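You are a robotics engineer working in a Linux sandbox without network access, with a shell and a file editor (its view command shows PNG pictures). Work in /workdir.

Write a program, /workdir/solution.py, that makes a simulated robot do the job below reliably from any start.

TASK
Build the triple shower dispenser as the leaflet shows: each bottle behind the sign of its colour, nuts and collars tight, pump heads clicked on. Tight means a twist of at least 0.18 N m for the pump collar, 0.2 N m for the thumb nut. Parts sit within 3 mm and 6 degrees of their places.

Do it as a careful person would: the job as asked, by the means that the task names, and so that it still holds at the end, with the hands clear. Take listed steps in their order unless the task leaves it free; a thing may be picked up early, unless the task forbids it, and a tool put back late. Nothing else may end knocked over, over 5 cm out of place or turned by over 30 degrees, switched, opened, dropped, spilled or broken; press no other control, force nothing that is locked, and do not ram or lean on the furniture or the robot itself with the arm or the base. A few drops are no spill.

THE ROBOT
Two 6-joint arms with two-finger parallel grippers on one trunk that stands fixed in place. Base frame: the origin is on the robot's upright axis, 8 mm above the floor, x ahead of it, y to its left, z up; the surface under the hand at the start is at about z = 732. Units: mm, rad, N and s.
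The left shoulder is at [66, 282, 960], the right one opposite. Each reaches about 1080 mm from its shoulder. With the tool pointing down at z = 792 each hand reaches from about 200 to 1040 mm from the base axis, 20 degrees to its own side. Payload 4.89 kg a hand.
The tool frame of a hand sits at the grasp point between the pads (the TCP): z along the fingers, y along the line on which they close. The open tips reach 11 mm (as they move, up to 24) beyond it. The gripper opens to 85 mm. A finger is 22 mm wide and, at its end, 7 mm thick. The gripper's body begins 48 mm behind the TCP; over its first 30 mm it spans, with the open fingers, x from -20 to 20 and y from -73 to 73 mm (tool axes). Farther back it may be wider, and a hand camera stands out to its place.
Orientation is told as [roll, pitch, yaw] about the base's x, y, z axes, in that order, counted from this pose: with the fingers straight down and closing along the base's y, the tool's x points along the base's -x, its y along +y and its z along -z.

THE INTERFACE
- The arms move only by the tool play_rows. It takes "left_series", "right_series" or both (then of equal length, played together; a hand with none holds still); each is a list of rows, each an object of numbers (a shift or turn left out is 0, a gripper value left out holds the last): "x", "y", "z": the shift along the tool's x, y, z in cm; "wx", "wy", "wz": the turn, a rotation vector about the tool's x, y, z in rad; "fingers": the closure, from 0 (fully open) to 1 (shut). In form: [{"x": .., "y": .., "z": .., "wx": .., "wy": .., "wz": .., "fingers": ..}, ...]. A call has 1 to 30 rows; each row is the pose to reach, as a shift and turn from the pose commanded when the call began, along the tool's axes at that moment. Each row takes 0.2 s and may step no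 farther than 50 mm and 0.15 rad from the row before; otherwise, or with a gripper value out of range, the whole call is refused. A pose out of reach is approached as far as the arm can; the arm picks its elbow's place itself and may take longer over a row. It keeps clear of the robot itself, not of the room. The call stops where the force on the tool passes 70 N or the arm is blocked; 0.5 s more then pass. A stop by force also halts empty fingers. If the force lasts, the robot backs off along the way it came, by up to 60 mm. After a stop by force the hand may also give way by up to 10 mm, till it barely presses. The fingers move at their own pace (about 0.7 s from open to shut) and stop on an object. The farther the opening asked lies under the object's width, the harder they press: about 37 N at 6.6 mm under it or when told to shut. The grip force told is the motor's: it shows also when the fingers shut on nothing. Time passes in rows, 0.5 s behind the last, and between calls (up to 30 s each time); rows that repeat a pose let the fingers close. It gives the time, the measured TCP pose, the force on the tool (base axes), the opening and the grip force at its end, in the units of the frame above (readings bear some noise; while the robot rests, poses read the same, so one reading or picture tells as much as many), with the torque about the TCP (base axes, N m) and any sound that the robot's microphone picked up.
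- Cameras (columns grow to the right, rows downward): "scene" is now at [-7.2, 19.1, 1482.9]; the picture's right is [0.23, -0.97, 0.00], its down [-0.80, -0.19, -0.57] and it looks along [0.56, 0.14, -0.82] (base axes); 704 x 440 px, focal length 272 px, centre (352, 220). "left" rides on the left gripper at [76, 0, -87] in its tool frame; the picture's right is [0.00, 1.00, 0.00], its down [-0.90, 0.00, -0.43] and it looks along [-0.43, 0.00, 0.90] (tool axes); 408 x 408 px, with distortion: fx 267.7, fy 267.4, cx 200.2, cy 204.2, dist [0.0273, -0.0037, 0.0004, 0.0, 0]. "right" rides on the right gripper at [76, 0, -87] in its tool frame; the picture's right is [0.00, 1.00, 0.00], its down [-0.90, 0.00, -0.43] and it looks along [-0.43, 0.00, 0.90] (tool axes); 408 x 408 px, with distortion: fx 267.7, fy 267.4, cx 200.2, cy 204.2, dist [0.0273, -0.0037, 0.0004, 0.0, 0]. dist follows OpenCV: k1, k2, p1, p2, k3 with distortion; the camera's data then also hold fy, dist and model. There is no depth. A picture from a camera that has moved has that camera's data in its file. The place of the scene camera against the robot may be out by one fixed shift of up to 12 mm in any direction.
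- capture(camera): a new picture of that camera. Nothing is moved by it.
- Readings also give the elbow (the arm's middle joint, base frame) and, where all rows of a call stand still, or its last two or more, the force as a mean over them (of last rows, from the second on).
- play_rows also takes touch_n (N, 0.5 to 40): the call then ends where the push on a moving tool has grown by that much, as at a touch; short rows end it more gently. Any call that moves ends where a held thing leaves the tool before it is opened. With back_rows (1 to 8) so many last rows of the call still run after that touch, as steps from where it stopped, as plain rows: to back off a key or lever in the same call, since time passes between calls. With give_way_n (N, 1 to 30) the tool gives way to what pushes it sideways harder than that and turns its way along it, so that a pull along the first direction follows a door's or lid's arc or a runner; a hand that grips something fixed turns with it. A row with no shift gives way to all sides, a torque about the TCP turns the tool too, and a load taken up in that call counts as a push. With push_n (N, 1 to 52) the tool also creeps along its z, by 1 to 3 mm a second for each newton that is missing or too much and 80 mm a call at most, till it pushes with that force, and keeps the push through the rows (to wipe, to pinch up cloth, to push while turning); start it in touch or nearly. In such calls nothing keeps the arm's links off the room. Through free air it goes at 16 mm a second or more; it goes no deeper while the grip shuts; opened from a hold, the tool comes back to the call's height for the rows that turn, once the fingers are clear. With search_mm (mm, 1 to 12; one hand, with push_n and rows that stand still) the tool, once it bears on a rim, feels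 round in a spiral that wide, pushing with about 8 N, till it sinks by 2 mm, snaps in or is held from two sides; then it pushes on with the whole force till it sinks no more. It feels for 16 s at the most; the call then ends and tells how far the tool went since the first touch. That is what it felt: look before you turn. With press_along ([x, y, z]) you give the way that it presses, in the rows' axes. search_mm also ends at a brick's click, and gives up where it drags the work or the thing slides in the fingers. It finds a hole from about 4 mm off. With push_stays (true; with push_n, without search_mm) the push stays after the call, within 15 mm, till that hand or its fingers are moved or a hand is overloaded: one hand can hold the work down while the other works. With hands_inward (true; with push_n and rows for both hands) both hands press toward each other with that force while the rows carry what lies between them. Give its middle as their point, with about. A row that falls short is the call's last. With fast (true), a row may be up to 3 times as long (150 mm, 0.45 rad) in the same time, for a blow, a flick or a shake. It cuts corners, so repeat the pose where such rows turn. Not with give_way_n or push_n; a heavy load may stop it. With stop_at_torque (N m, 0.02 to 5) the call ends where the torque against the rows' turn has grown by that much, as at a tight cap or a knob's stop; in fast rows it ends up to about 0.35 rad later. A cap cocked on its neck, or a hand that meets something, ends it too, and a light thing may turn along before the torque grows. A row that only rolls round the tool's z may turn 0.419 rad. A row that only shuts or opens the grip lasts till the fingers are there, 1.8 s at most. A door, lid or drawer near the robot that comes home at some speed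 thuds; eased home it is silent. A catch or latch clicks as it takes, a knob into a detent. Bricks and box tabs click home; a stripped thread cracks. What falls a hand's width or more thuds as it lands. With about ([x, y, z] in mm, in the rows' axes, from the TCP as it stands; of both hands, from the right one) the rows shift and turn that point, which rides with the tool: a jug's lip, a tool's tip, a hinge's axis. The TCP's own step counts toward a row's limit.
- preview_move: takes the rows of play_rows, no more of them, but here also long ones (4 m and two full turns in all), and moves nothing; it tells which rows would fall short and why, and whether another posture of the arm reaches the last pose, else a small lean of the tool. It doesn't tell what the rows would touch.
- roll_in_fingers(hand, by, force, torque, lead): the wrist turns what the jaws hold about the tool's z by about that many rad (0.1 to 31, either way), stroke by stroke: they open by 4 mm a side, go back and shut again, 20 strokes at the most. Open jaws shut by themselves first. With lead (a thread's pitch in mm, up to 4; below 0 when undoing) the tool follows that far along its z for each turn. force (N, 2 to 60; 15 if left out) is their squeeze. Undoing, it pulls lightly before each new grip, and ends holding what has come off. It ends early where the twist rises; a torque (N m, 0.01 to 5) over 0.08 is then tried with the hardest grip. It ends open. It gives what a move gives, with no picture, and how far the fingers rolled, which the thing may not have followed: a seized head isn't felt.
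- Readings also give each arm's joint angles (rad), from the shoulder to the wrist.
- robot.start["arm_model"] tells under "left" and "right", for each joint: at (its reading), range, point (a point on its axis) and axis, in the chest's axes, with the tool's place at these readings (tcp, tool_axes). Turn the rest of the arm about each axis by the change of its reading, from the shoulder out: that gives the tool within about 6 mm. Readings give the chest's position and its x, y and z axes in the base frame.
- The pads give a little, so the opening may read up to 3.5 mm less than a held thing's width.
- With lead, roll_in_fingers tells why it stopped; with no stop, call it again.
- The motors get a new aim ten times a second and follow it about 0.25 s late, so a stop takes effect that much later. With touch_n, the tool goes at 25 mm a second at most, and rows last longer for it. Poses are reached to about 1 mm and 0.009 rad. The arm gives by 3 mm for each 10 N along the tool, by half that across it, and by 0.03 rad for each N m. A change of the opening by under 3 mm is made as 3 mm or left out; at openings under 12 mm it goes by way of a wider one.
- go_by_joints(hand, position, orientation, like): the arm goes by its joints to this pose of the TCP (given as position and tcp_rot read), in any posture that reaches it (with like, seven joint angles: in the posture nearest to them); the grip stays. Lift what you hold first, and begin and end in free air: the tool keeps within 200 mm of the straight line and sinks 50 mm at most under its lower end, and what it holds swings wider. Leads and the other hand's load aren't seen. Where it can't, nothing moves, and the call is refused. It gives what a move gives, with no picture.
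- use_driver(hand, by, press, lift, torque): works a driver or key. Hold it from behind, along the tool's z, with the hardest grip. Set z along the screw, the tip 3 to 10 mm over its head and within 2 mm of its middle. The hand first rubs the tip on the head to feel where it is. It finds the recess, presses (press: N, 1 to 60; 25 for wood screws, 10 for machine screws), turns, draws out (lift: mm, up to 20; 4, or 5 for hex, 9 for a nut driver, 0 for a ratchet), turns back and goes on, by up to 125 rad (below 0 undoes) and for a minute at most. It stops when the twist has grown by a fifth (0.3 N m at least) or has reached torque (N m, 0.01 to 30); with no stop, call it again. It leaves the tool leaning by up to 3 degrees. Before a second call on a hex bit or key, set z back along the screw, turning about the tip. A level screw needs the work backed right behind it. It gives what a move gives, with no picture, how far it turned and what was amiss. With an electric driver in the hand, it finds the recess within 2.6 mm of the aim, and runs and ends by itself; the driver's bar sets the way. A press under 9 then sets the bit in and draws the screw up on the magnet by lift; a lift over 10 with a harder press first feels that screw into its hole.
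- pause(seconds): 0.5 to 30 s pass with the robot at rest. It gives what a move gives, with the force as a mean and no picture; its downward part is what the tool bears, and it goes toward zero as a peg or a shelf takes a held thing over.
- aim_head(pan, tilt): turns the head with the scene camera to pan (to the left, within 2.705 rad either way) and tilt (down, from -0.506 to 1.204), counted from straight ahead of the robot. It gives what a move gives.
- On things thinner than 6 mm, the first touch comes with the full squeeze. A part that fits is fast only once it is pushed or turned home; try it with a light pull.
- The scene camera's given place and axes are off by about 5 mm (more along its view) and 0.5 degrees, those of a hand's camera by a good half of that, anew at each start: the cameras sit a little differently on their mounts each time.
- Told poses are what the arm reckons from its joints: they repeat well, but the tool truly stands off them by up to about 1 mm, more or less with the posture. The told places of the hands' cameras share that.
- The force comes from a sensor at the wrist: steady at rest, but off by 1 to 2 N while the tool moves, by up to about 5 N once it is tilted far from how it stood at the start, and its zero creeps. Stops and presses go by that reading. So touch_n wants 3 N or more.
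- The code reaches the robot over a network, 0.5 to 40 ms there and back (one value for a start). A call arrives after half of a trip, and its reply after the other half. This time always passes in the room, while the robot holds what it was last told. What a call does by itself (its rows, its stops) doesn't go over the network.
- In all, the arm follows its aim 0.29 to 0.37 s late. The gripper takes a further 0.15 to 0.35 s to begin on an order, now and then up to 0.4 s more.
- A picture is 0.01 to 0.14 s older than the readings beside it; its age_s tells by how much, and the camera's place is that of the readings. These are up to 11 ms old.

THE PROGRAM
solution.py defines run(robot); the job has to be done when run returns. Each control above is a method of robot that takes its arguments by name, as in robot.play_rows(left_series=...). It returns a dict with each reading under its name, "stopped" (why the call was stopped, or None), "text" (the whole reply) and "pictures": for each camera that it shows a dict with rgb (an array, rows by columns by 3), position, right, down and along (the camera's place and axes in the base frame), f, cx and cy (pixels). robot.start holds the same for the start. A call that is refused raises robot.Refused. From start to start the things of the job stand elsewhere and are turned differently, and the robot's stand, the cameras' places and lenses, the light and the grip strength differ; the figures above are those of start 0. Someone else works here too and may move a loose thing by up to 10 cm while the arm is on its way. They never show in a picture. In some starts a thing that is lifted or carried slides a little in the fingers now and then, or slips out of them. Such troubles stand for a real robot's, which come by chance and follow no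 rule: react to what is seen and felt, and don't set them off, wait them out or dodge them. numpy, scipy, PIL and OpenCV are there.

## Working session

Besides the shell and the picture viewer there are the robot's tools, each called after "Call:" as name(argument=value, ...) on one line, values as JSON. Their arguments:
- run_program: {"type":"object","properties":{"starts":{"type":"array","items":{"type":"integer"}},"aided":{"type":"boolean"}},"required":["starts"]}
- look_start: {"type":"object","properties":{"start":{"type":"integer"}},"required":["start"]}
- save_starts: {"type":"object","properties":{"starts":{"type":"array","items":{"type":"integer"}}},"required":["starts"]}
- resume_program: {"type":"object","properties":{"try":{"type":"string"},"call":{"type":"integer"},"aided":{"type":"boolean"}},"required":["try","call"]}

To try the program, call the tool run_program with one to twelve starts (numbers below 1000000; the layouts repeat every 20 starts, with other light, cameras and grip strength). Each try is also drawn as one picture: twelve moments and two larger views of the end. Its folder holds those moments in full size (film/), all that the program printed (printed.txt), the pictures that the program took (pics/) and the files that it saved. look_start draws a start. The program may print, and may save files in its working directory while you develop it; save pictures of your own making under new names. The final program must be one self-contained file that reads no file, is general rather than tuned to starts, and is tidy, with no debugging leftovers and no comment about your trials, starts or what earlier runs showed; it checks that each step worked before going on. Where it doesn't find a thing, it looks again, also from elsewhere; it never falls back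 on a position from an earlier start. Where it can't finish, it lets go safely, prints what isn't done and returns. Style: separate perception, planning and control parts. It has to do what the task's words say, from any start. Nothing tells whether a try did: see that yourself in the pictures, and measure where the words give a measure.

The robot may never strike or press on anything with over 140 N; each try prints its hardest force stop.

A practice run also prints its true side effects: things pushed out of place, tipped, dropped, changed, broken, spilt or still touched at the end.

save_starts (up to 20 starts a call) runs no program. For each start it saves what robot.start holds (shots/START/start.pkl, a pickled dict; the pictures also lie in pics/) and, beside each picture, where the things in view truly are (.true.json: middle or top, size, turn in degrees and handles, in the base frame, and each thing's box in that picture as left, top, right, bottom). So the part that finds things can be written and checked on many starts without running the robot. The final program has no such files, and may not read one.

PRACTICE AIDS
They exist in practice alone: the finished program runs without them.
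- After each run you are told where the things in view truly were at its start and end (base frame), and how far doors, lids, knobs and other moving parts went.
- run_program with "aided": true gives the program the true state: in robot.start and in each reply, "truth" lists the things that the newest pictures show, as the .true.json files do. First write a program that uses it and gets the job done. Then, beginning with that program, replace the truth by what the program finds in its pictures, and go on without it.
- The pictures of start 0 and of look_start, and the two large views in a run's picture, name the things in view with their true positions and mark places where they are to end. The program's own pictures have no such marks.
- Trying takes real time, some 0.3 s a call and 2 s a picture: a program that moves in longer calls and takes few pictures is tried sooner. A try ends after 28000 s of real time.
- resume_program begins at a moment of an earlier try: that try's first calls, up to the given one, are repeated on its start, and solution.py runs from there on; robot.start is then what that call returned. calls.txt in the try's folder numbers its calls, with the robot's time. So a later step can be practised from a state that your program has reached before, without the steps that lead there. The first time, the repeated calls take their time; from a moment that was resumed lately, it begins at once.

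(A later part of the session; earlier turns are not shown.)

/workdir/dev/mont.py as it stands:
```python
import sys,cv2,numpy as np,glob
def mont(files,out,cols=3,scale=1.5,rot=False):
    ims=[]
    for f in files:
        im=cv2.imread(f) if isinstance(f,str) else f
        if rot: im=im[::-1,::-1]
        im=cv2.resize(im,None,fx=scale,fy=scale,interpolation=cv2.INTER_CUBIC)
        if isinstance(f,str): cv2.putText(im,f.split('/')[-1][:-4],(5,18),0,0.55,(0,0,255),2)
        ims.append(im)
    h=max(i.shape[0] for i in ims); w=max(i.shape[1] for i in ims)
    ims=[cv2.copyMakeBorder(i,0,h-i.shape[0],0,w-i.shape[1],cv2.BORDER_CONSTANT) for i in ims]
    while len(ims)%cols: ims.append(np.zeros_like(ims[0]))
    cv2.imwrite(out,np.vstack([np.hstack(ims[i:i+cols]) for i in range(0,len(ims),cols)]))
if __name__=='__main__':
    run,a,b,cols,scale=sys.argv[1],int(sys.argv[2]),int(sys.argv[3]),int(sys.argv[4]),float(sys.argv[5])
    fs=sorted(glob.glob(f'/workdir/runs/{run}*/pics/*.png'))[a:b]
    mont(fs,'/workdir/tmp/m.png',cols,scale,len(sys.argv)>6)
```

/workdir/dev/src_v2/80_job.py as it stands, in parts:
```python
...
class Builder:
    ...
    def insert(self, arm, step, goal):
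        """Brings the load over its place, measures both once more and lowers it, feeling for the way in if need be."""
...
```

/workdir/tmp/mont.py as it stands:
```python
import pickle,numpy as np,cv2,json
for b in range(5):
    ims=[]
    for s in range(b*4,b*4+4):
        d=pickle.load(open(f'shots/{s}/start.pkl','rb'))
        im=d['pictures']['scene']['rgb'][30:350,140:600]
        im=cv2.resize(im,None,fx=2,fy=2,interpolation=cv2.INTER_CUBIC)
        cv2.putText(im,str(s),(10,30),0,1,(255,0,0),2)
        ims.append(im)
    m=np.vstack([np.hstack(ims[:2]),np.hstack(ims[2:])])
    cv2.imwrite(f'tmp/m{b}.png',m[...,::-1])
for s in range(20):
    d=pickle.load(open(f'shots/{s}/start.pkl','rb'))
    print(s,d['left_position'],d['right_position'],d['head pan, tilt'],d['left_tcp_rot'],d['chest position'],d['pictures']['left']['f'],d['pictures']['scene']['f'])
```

View /workdir/tmp/end0.png

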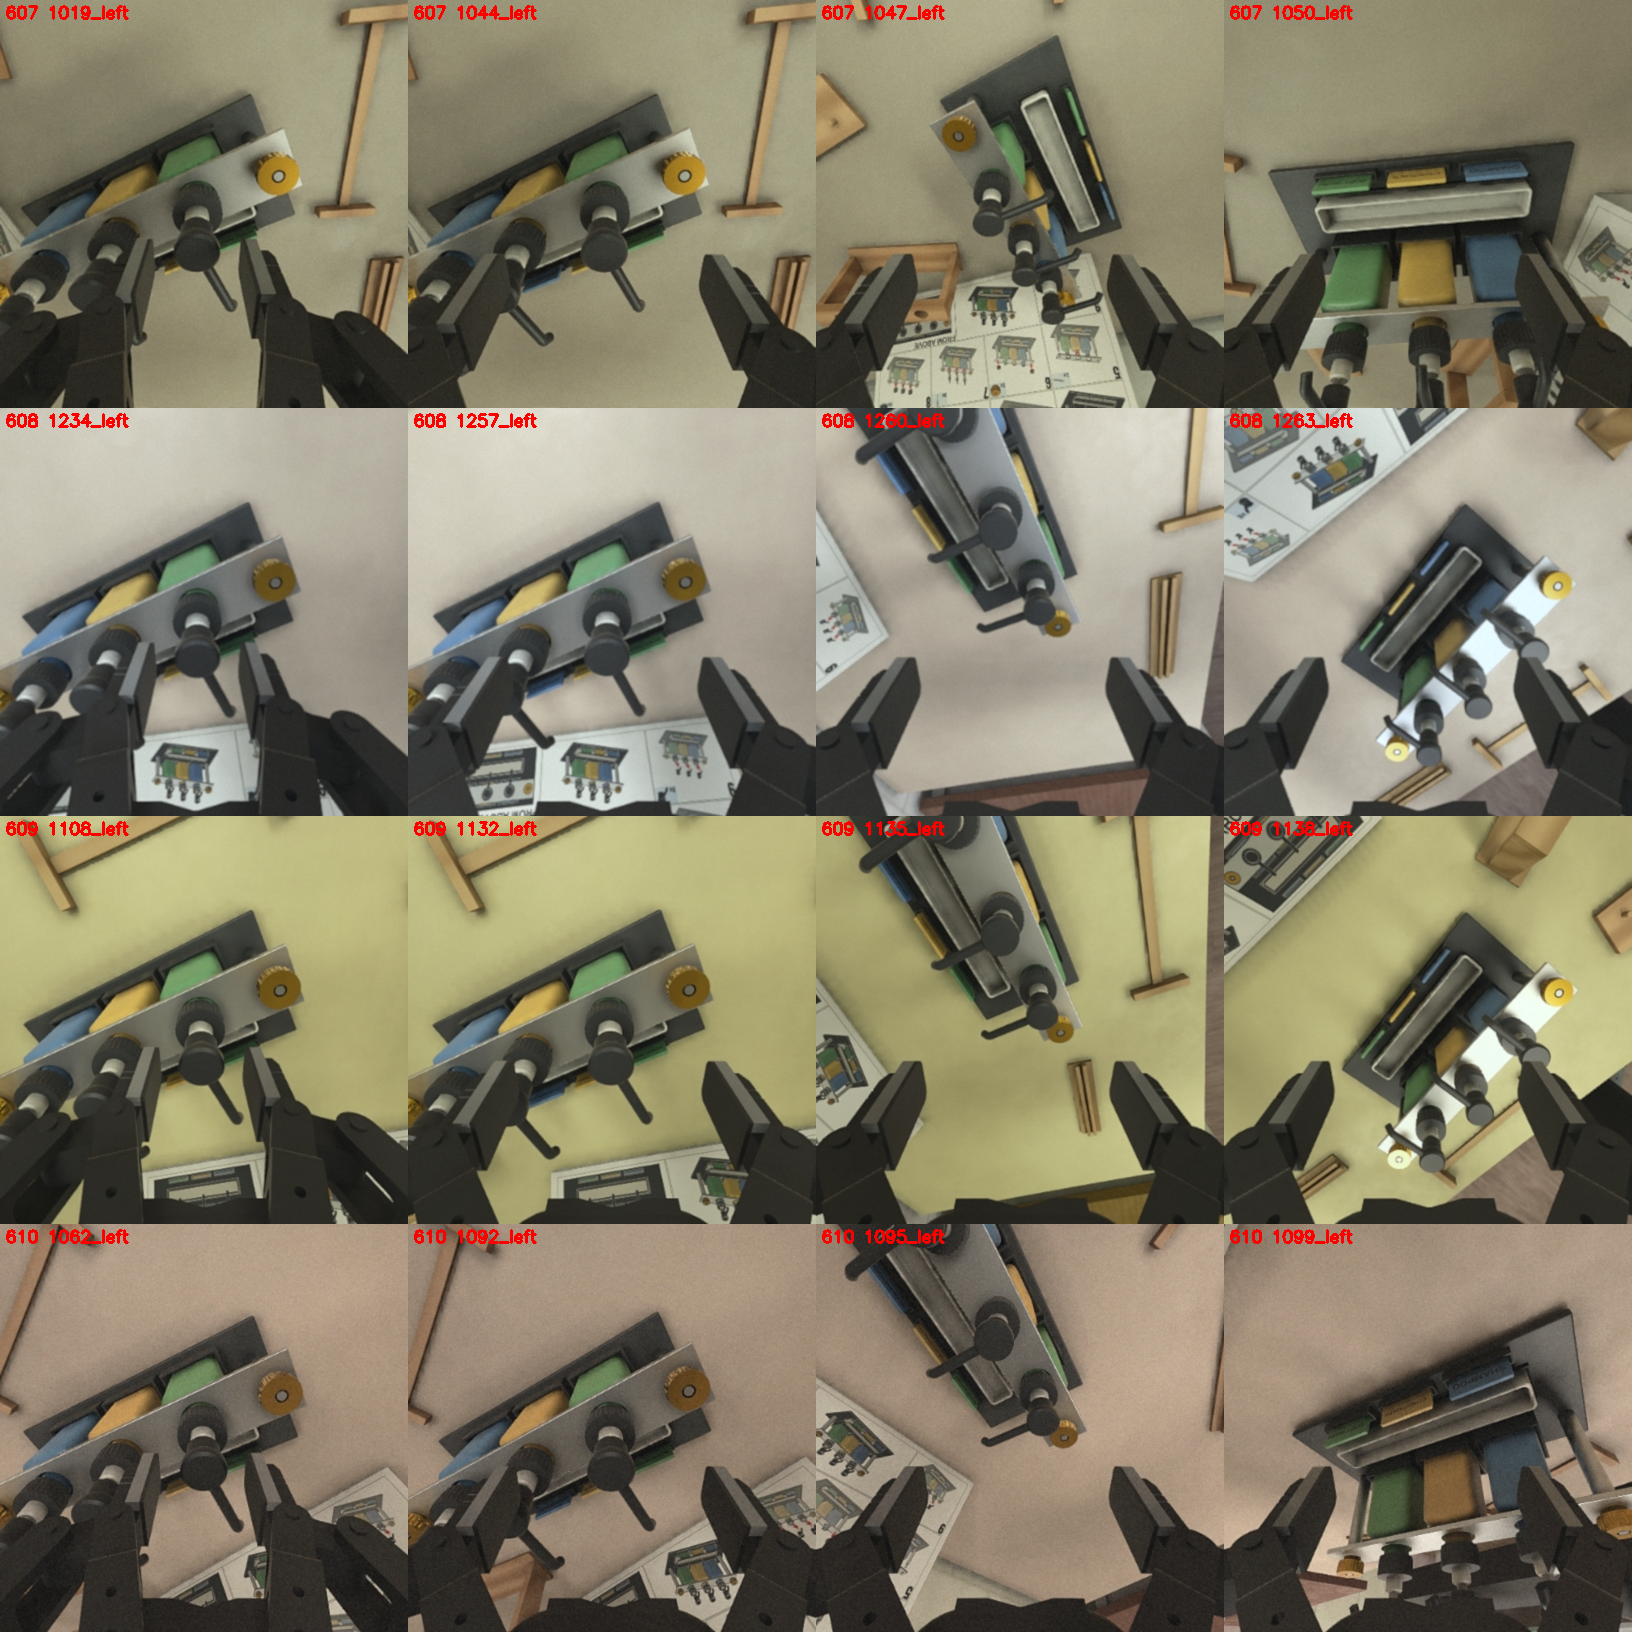

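View /workdir/tmp/end1.png

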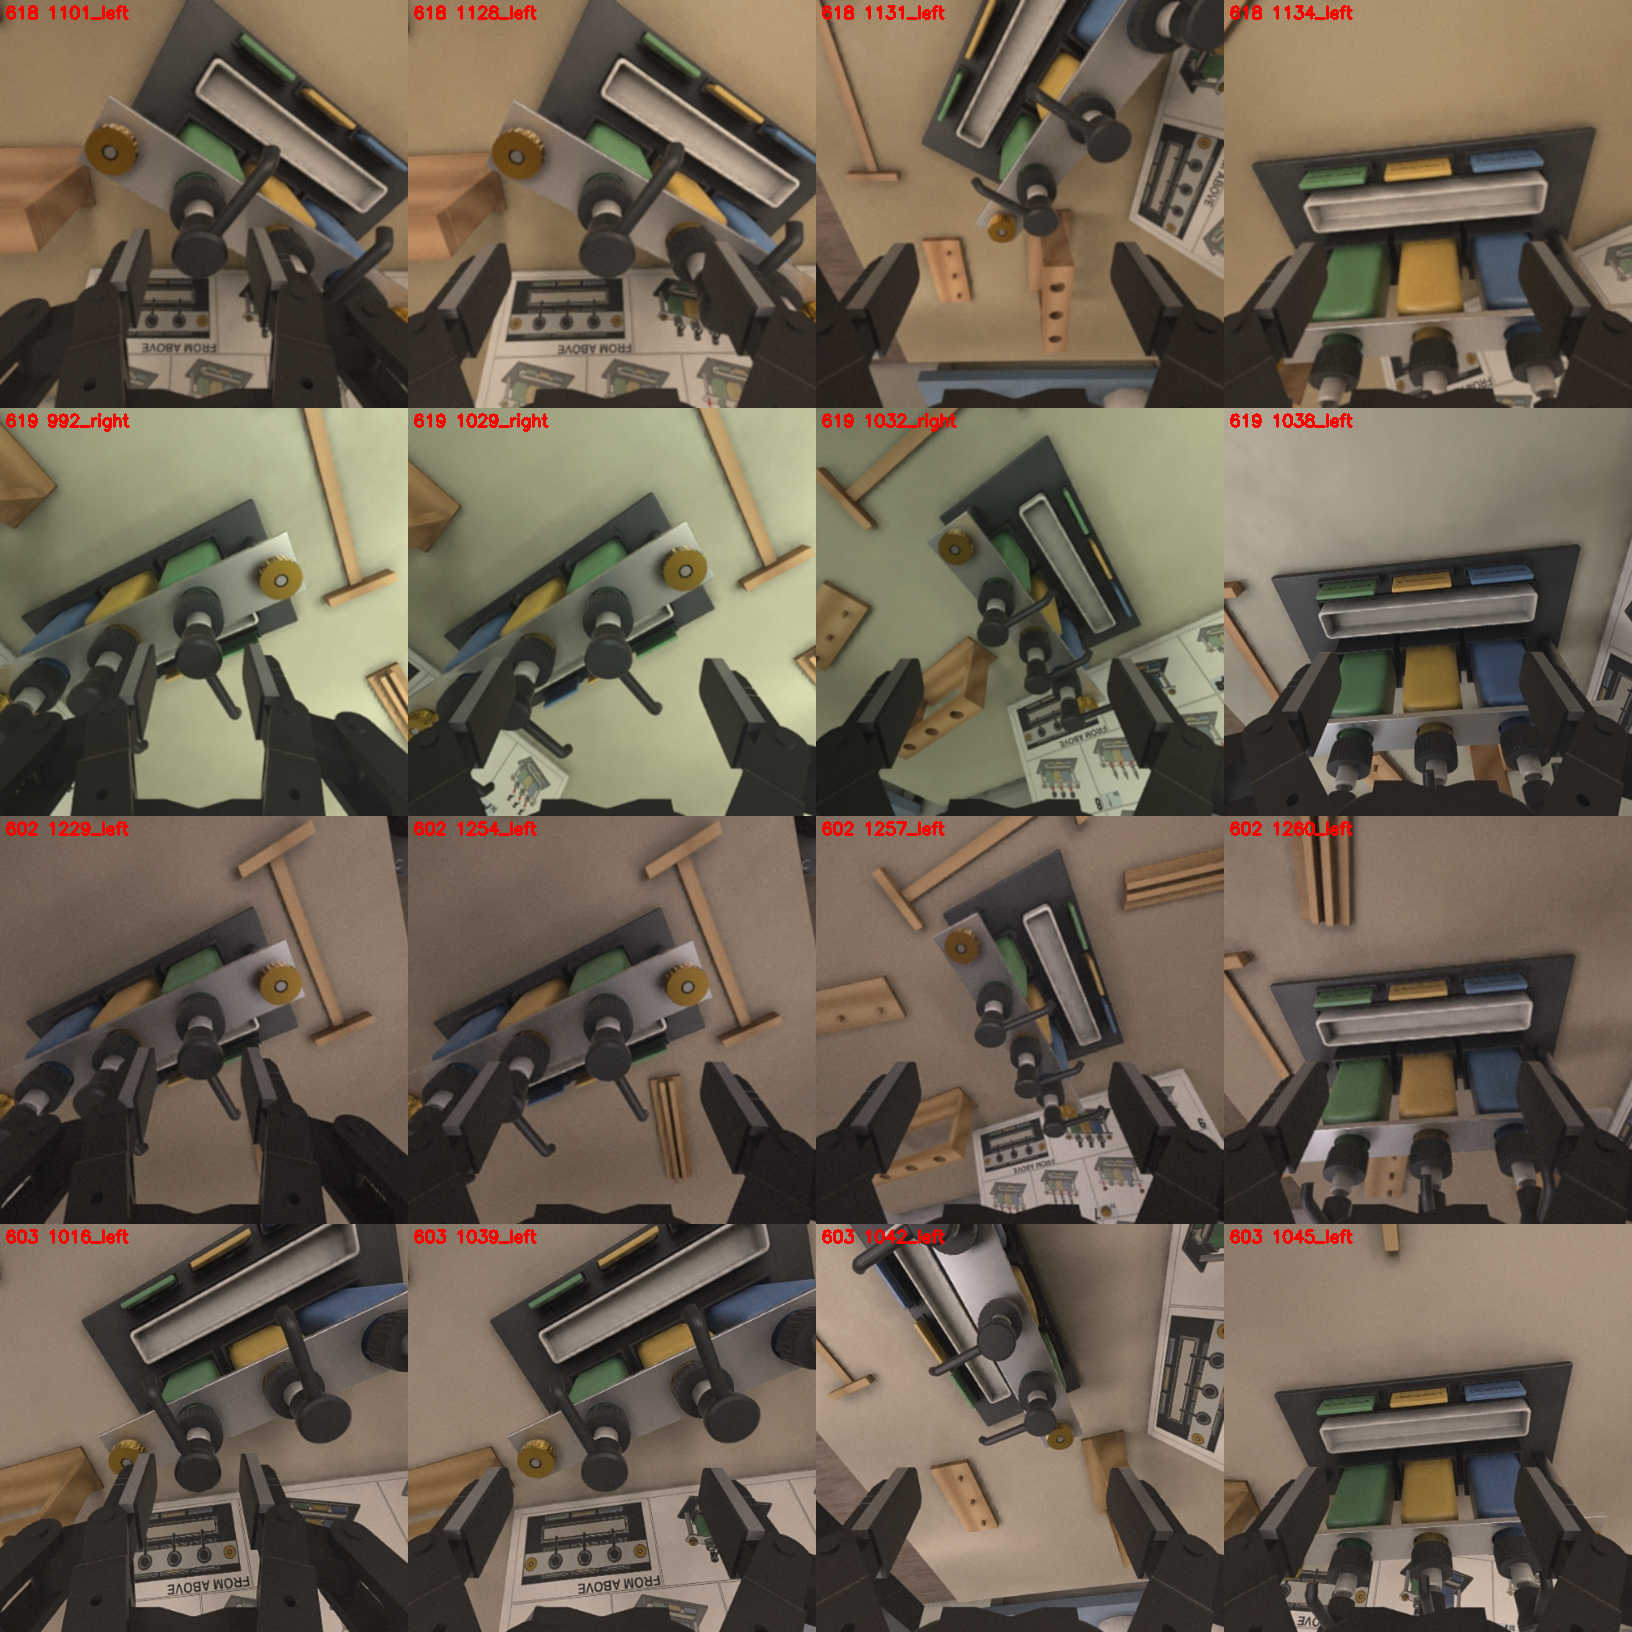

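View /workdir/tmp/end2.png

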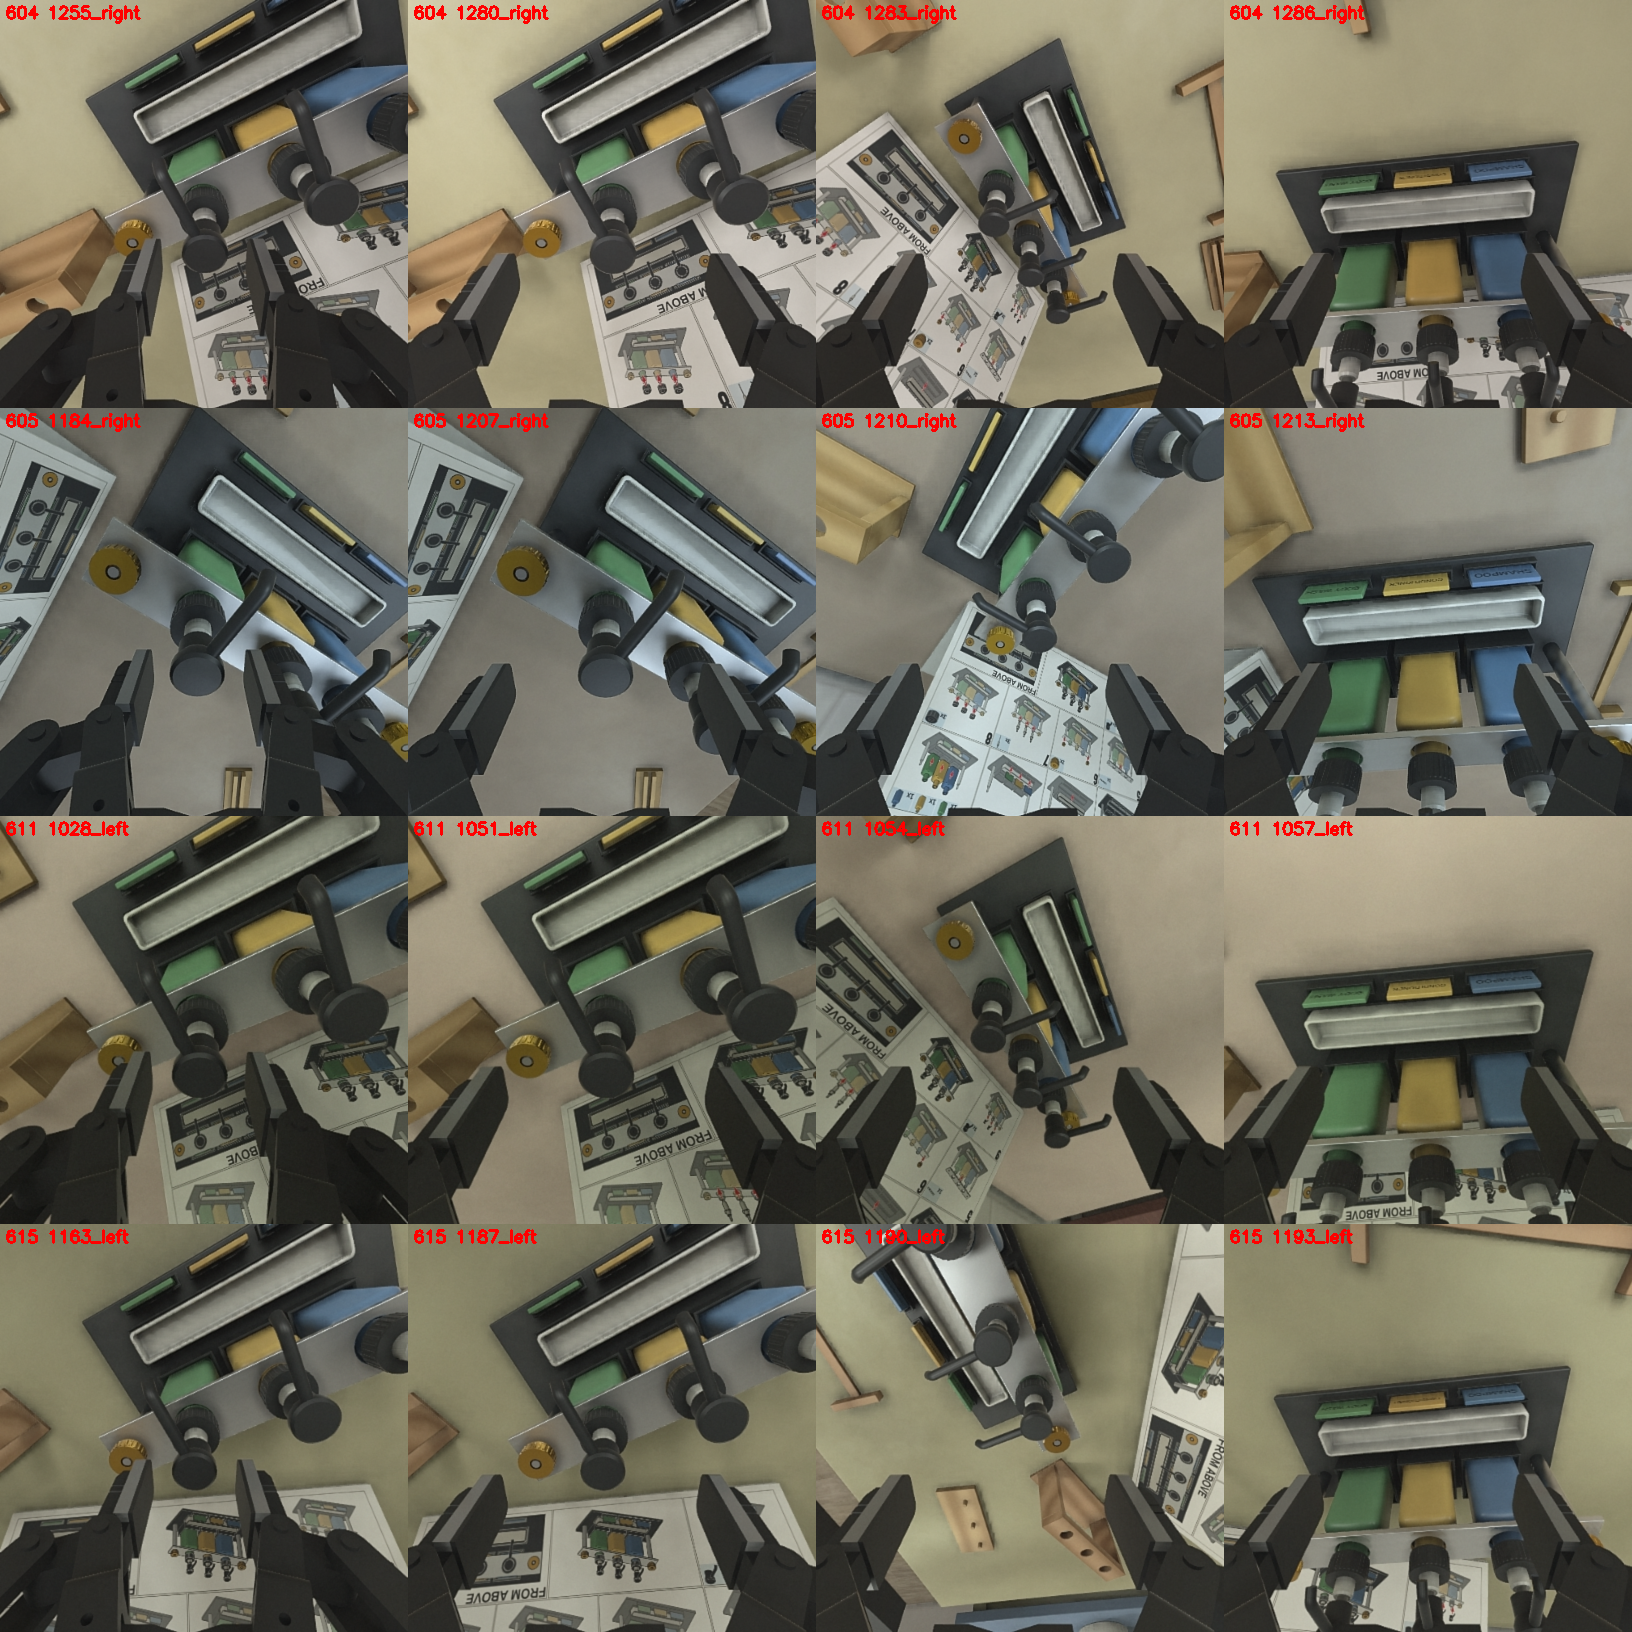

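```bash
cd /workdir && python3 - <<'E'
import glob,cv2,sys,os
sys.path.insert(0,'dev')
from mont import mont
ims=[]
for d in ['runs/068_start603','runs/068_start615']:
    fs=sorted(glob.glob(d+'/pics/*.png'),key=lambda f:int(os.path.basename(f).split('_')[0]))
    fs=[f for f in fs if 'scene' not in f]
    for f in fs[-13:-5]:
        im=cv2.imread(f)
        cv2.putText(im,d[-3:]+' '+os.path.basename(f)[:-4],(5,18),0,0.55,(0,0,255),2)
        ims.append(im)
mont(ims,'tmp/end3.png',4,0.8)
E
```

```text
(no output)
```

View /workdir/tmp/end3.png

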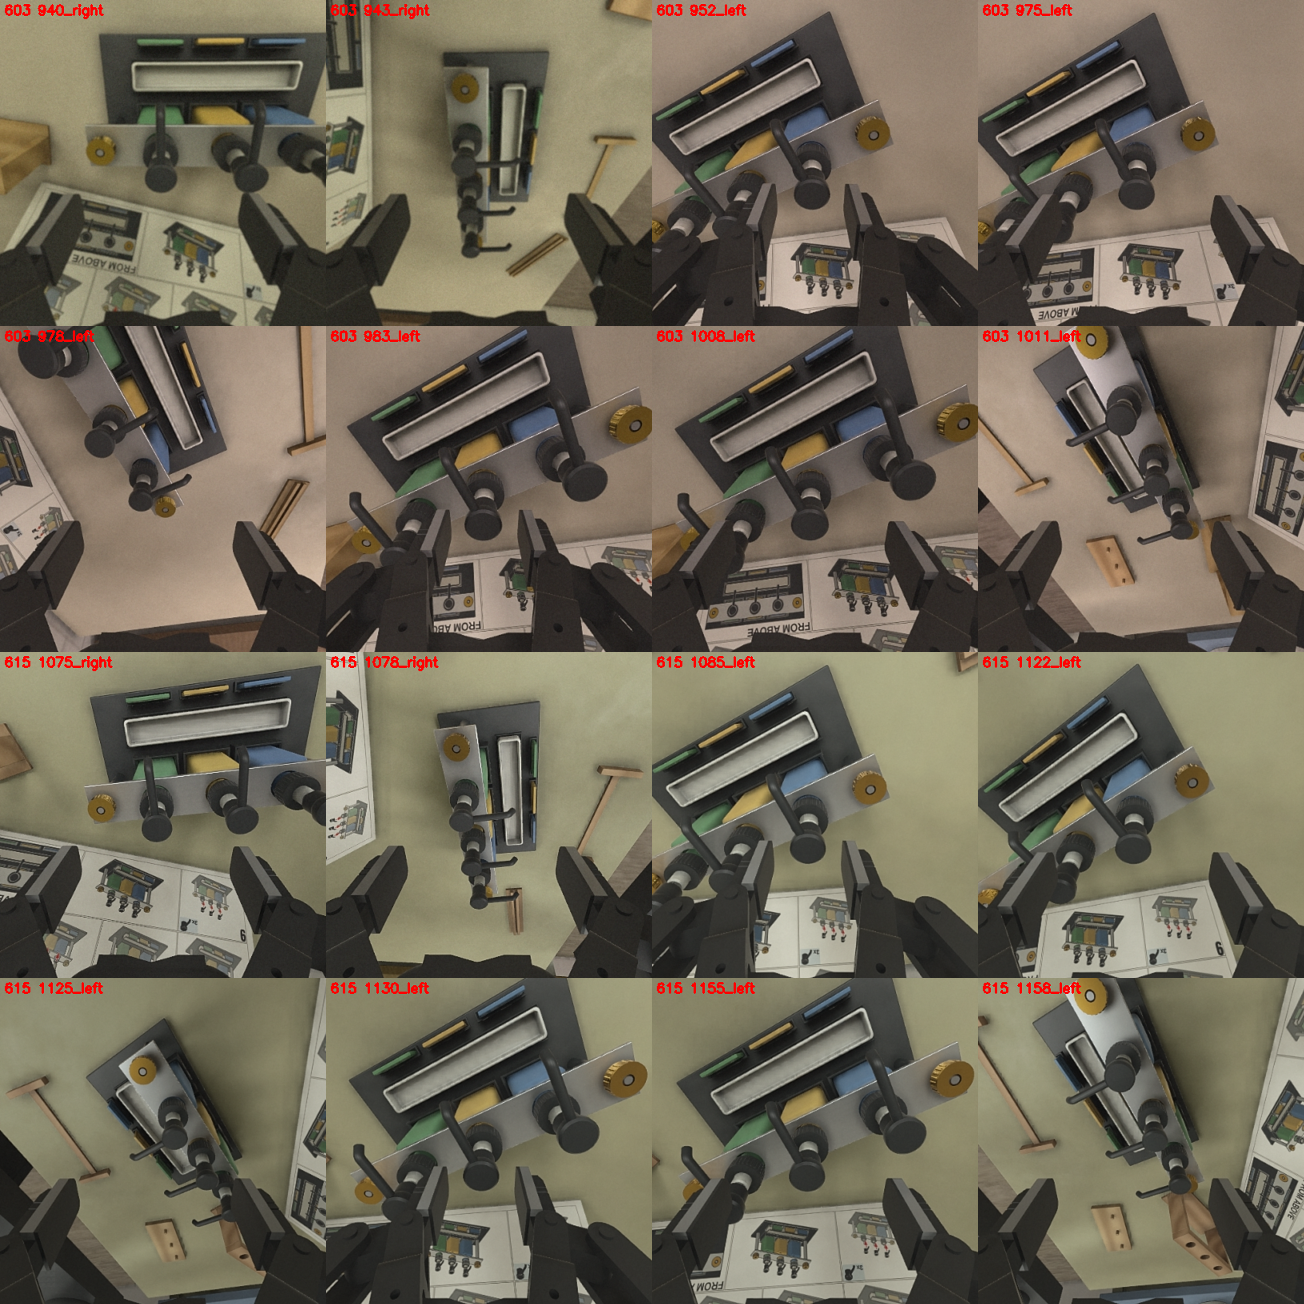

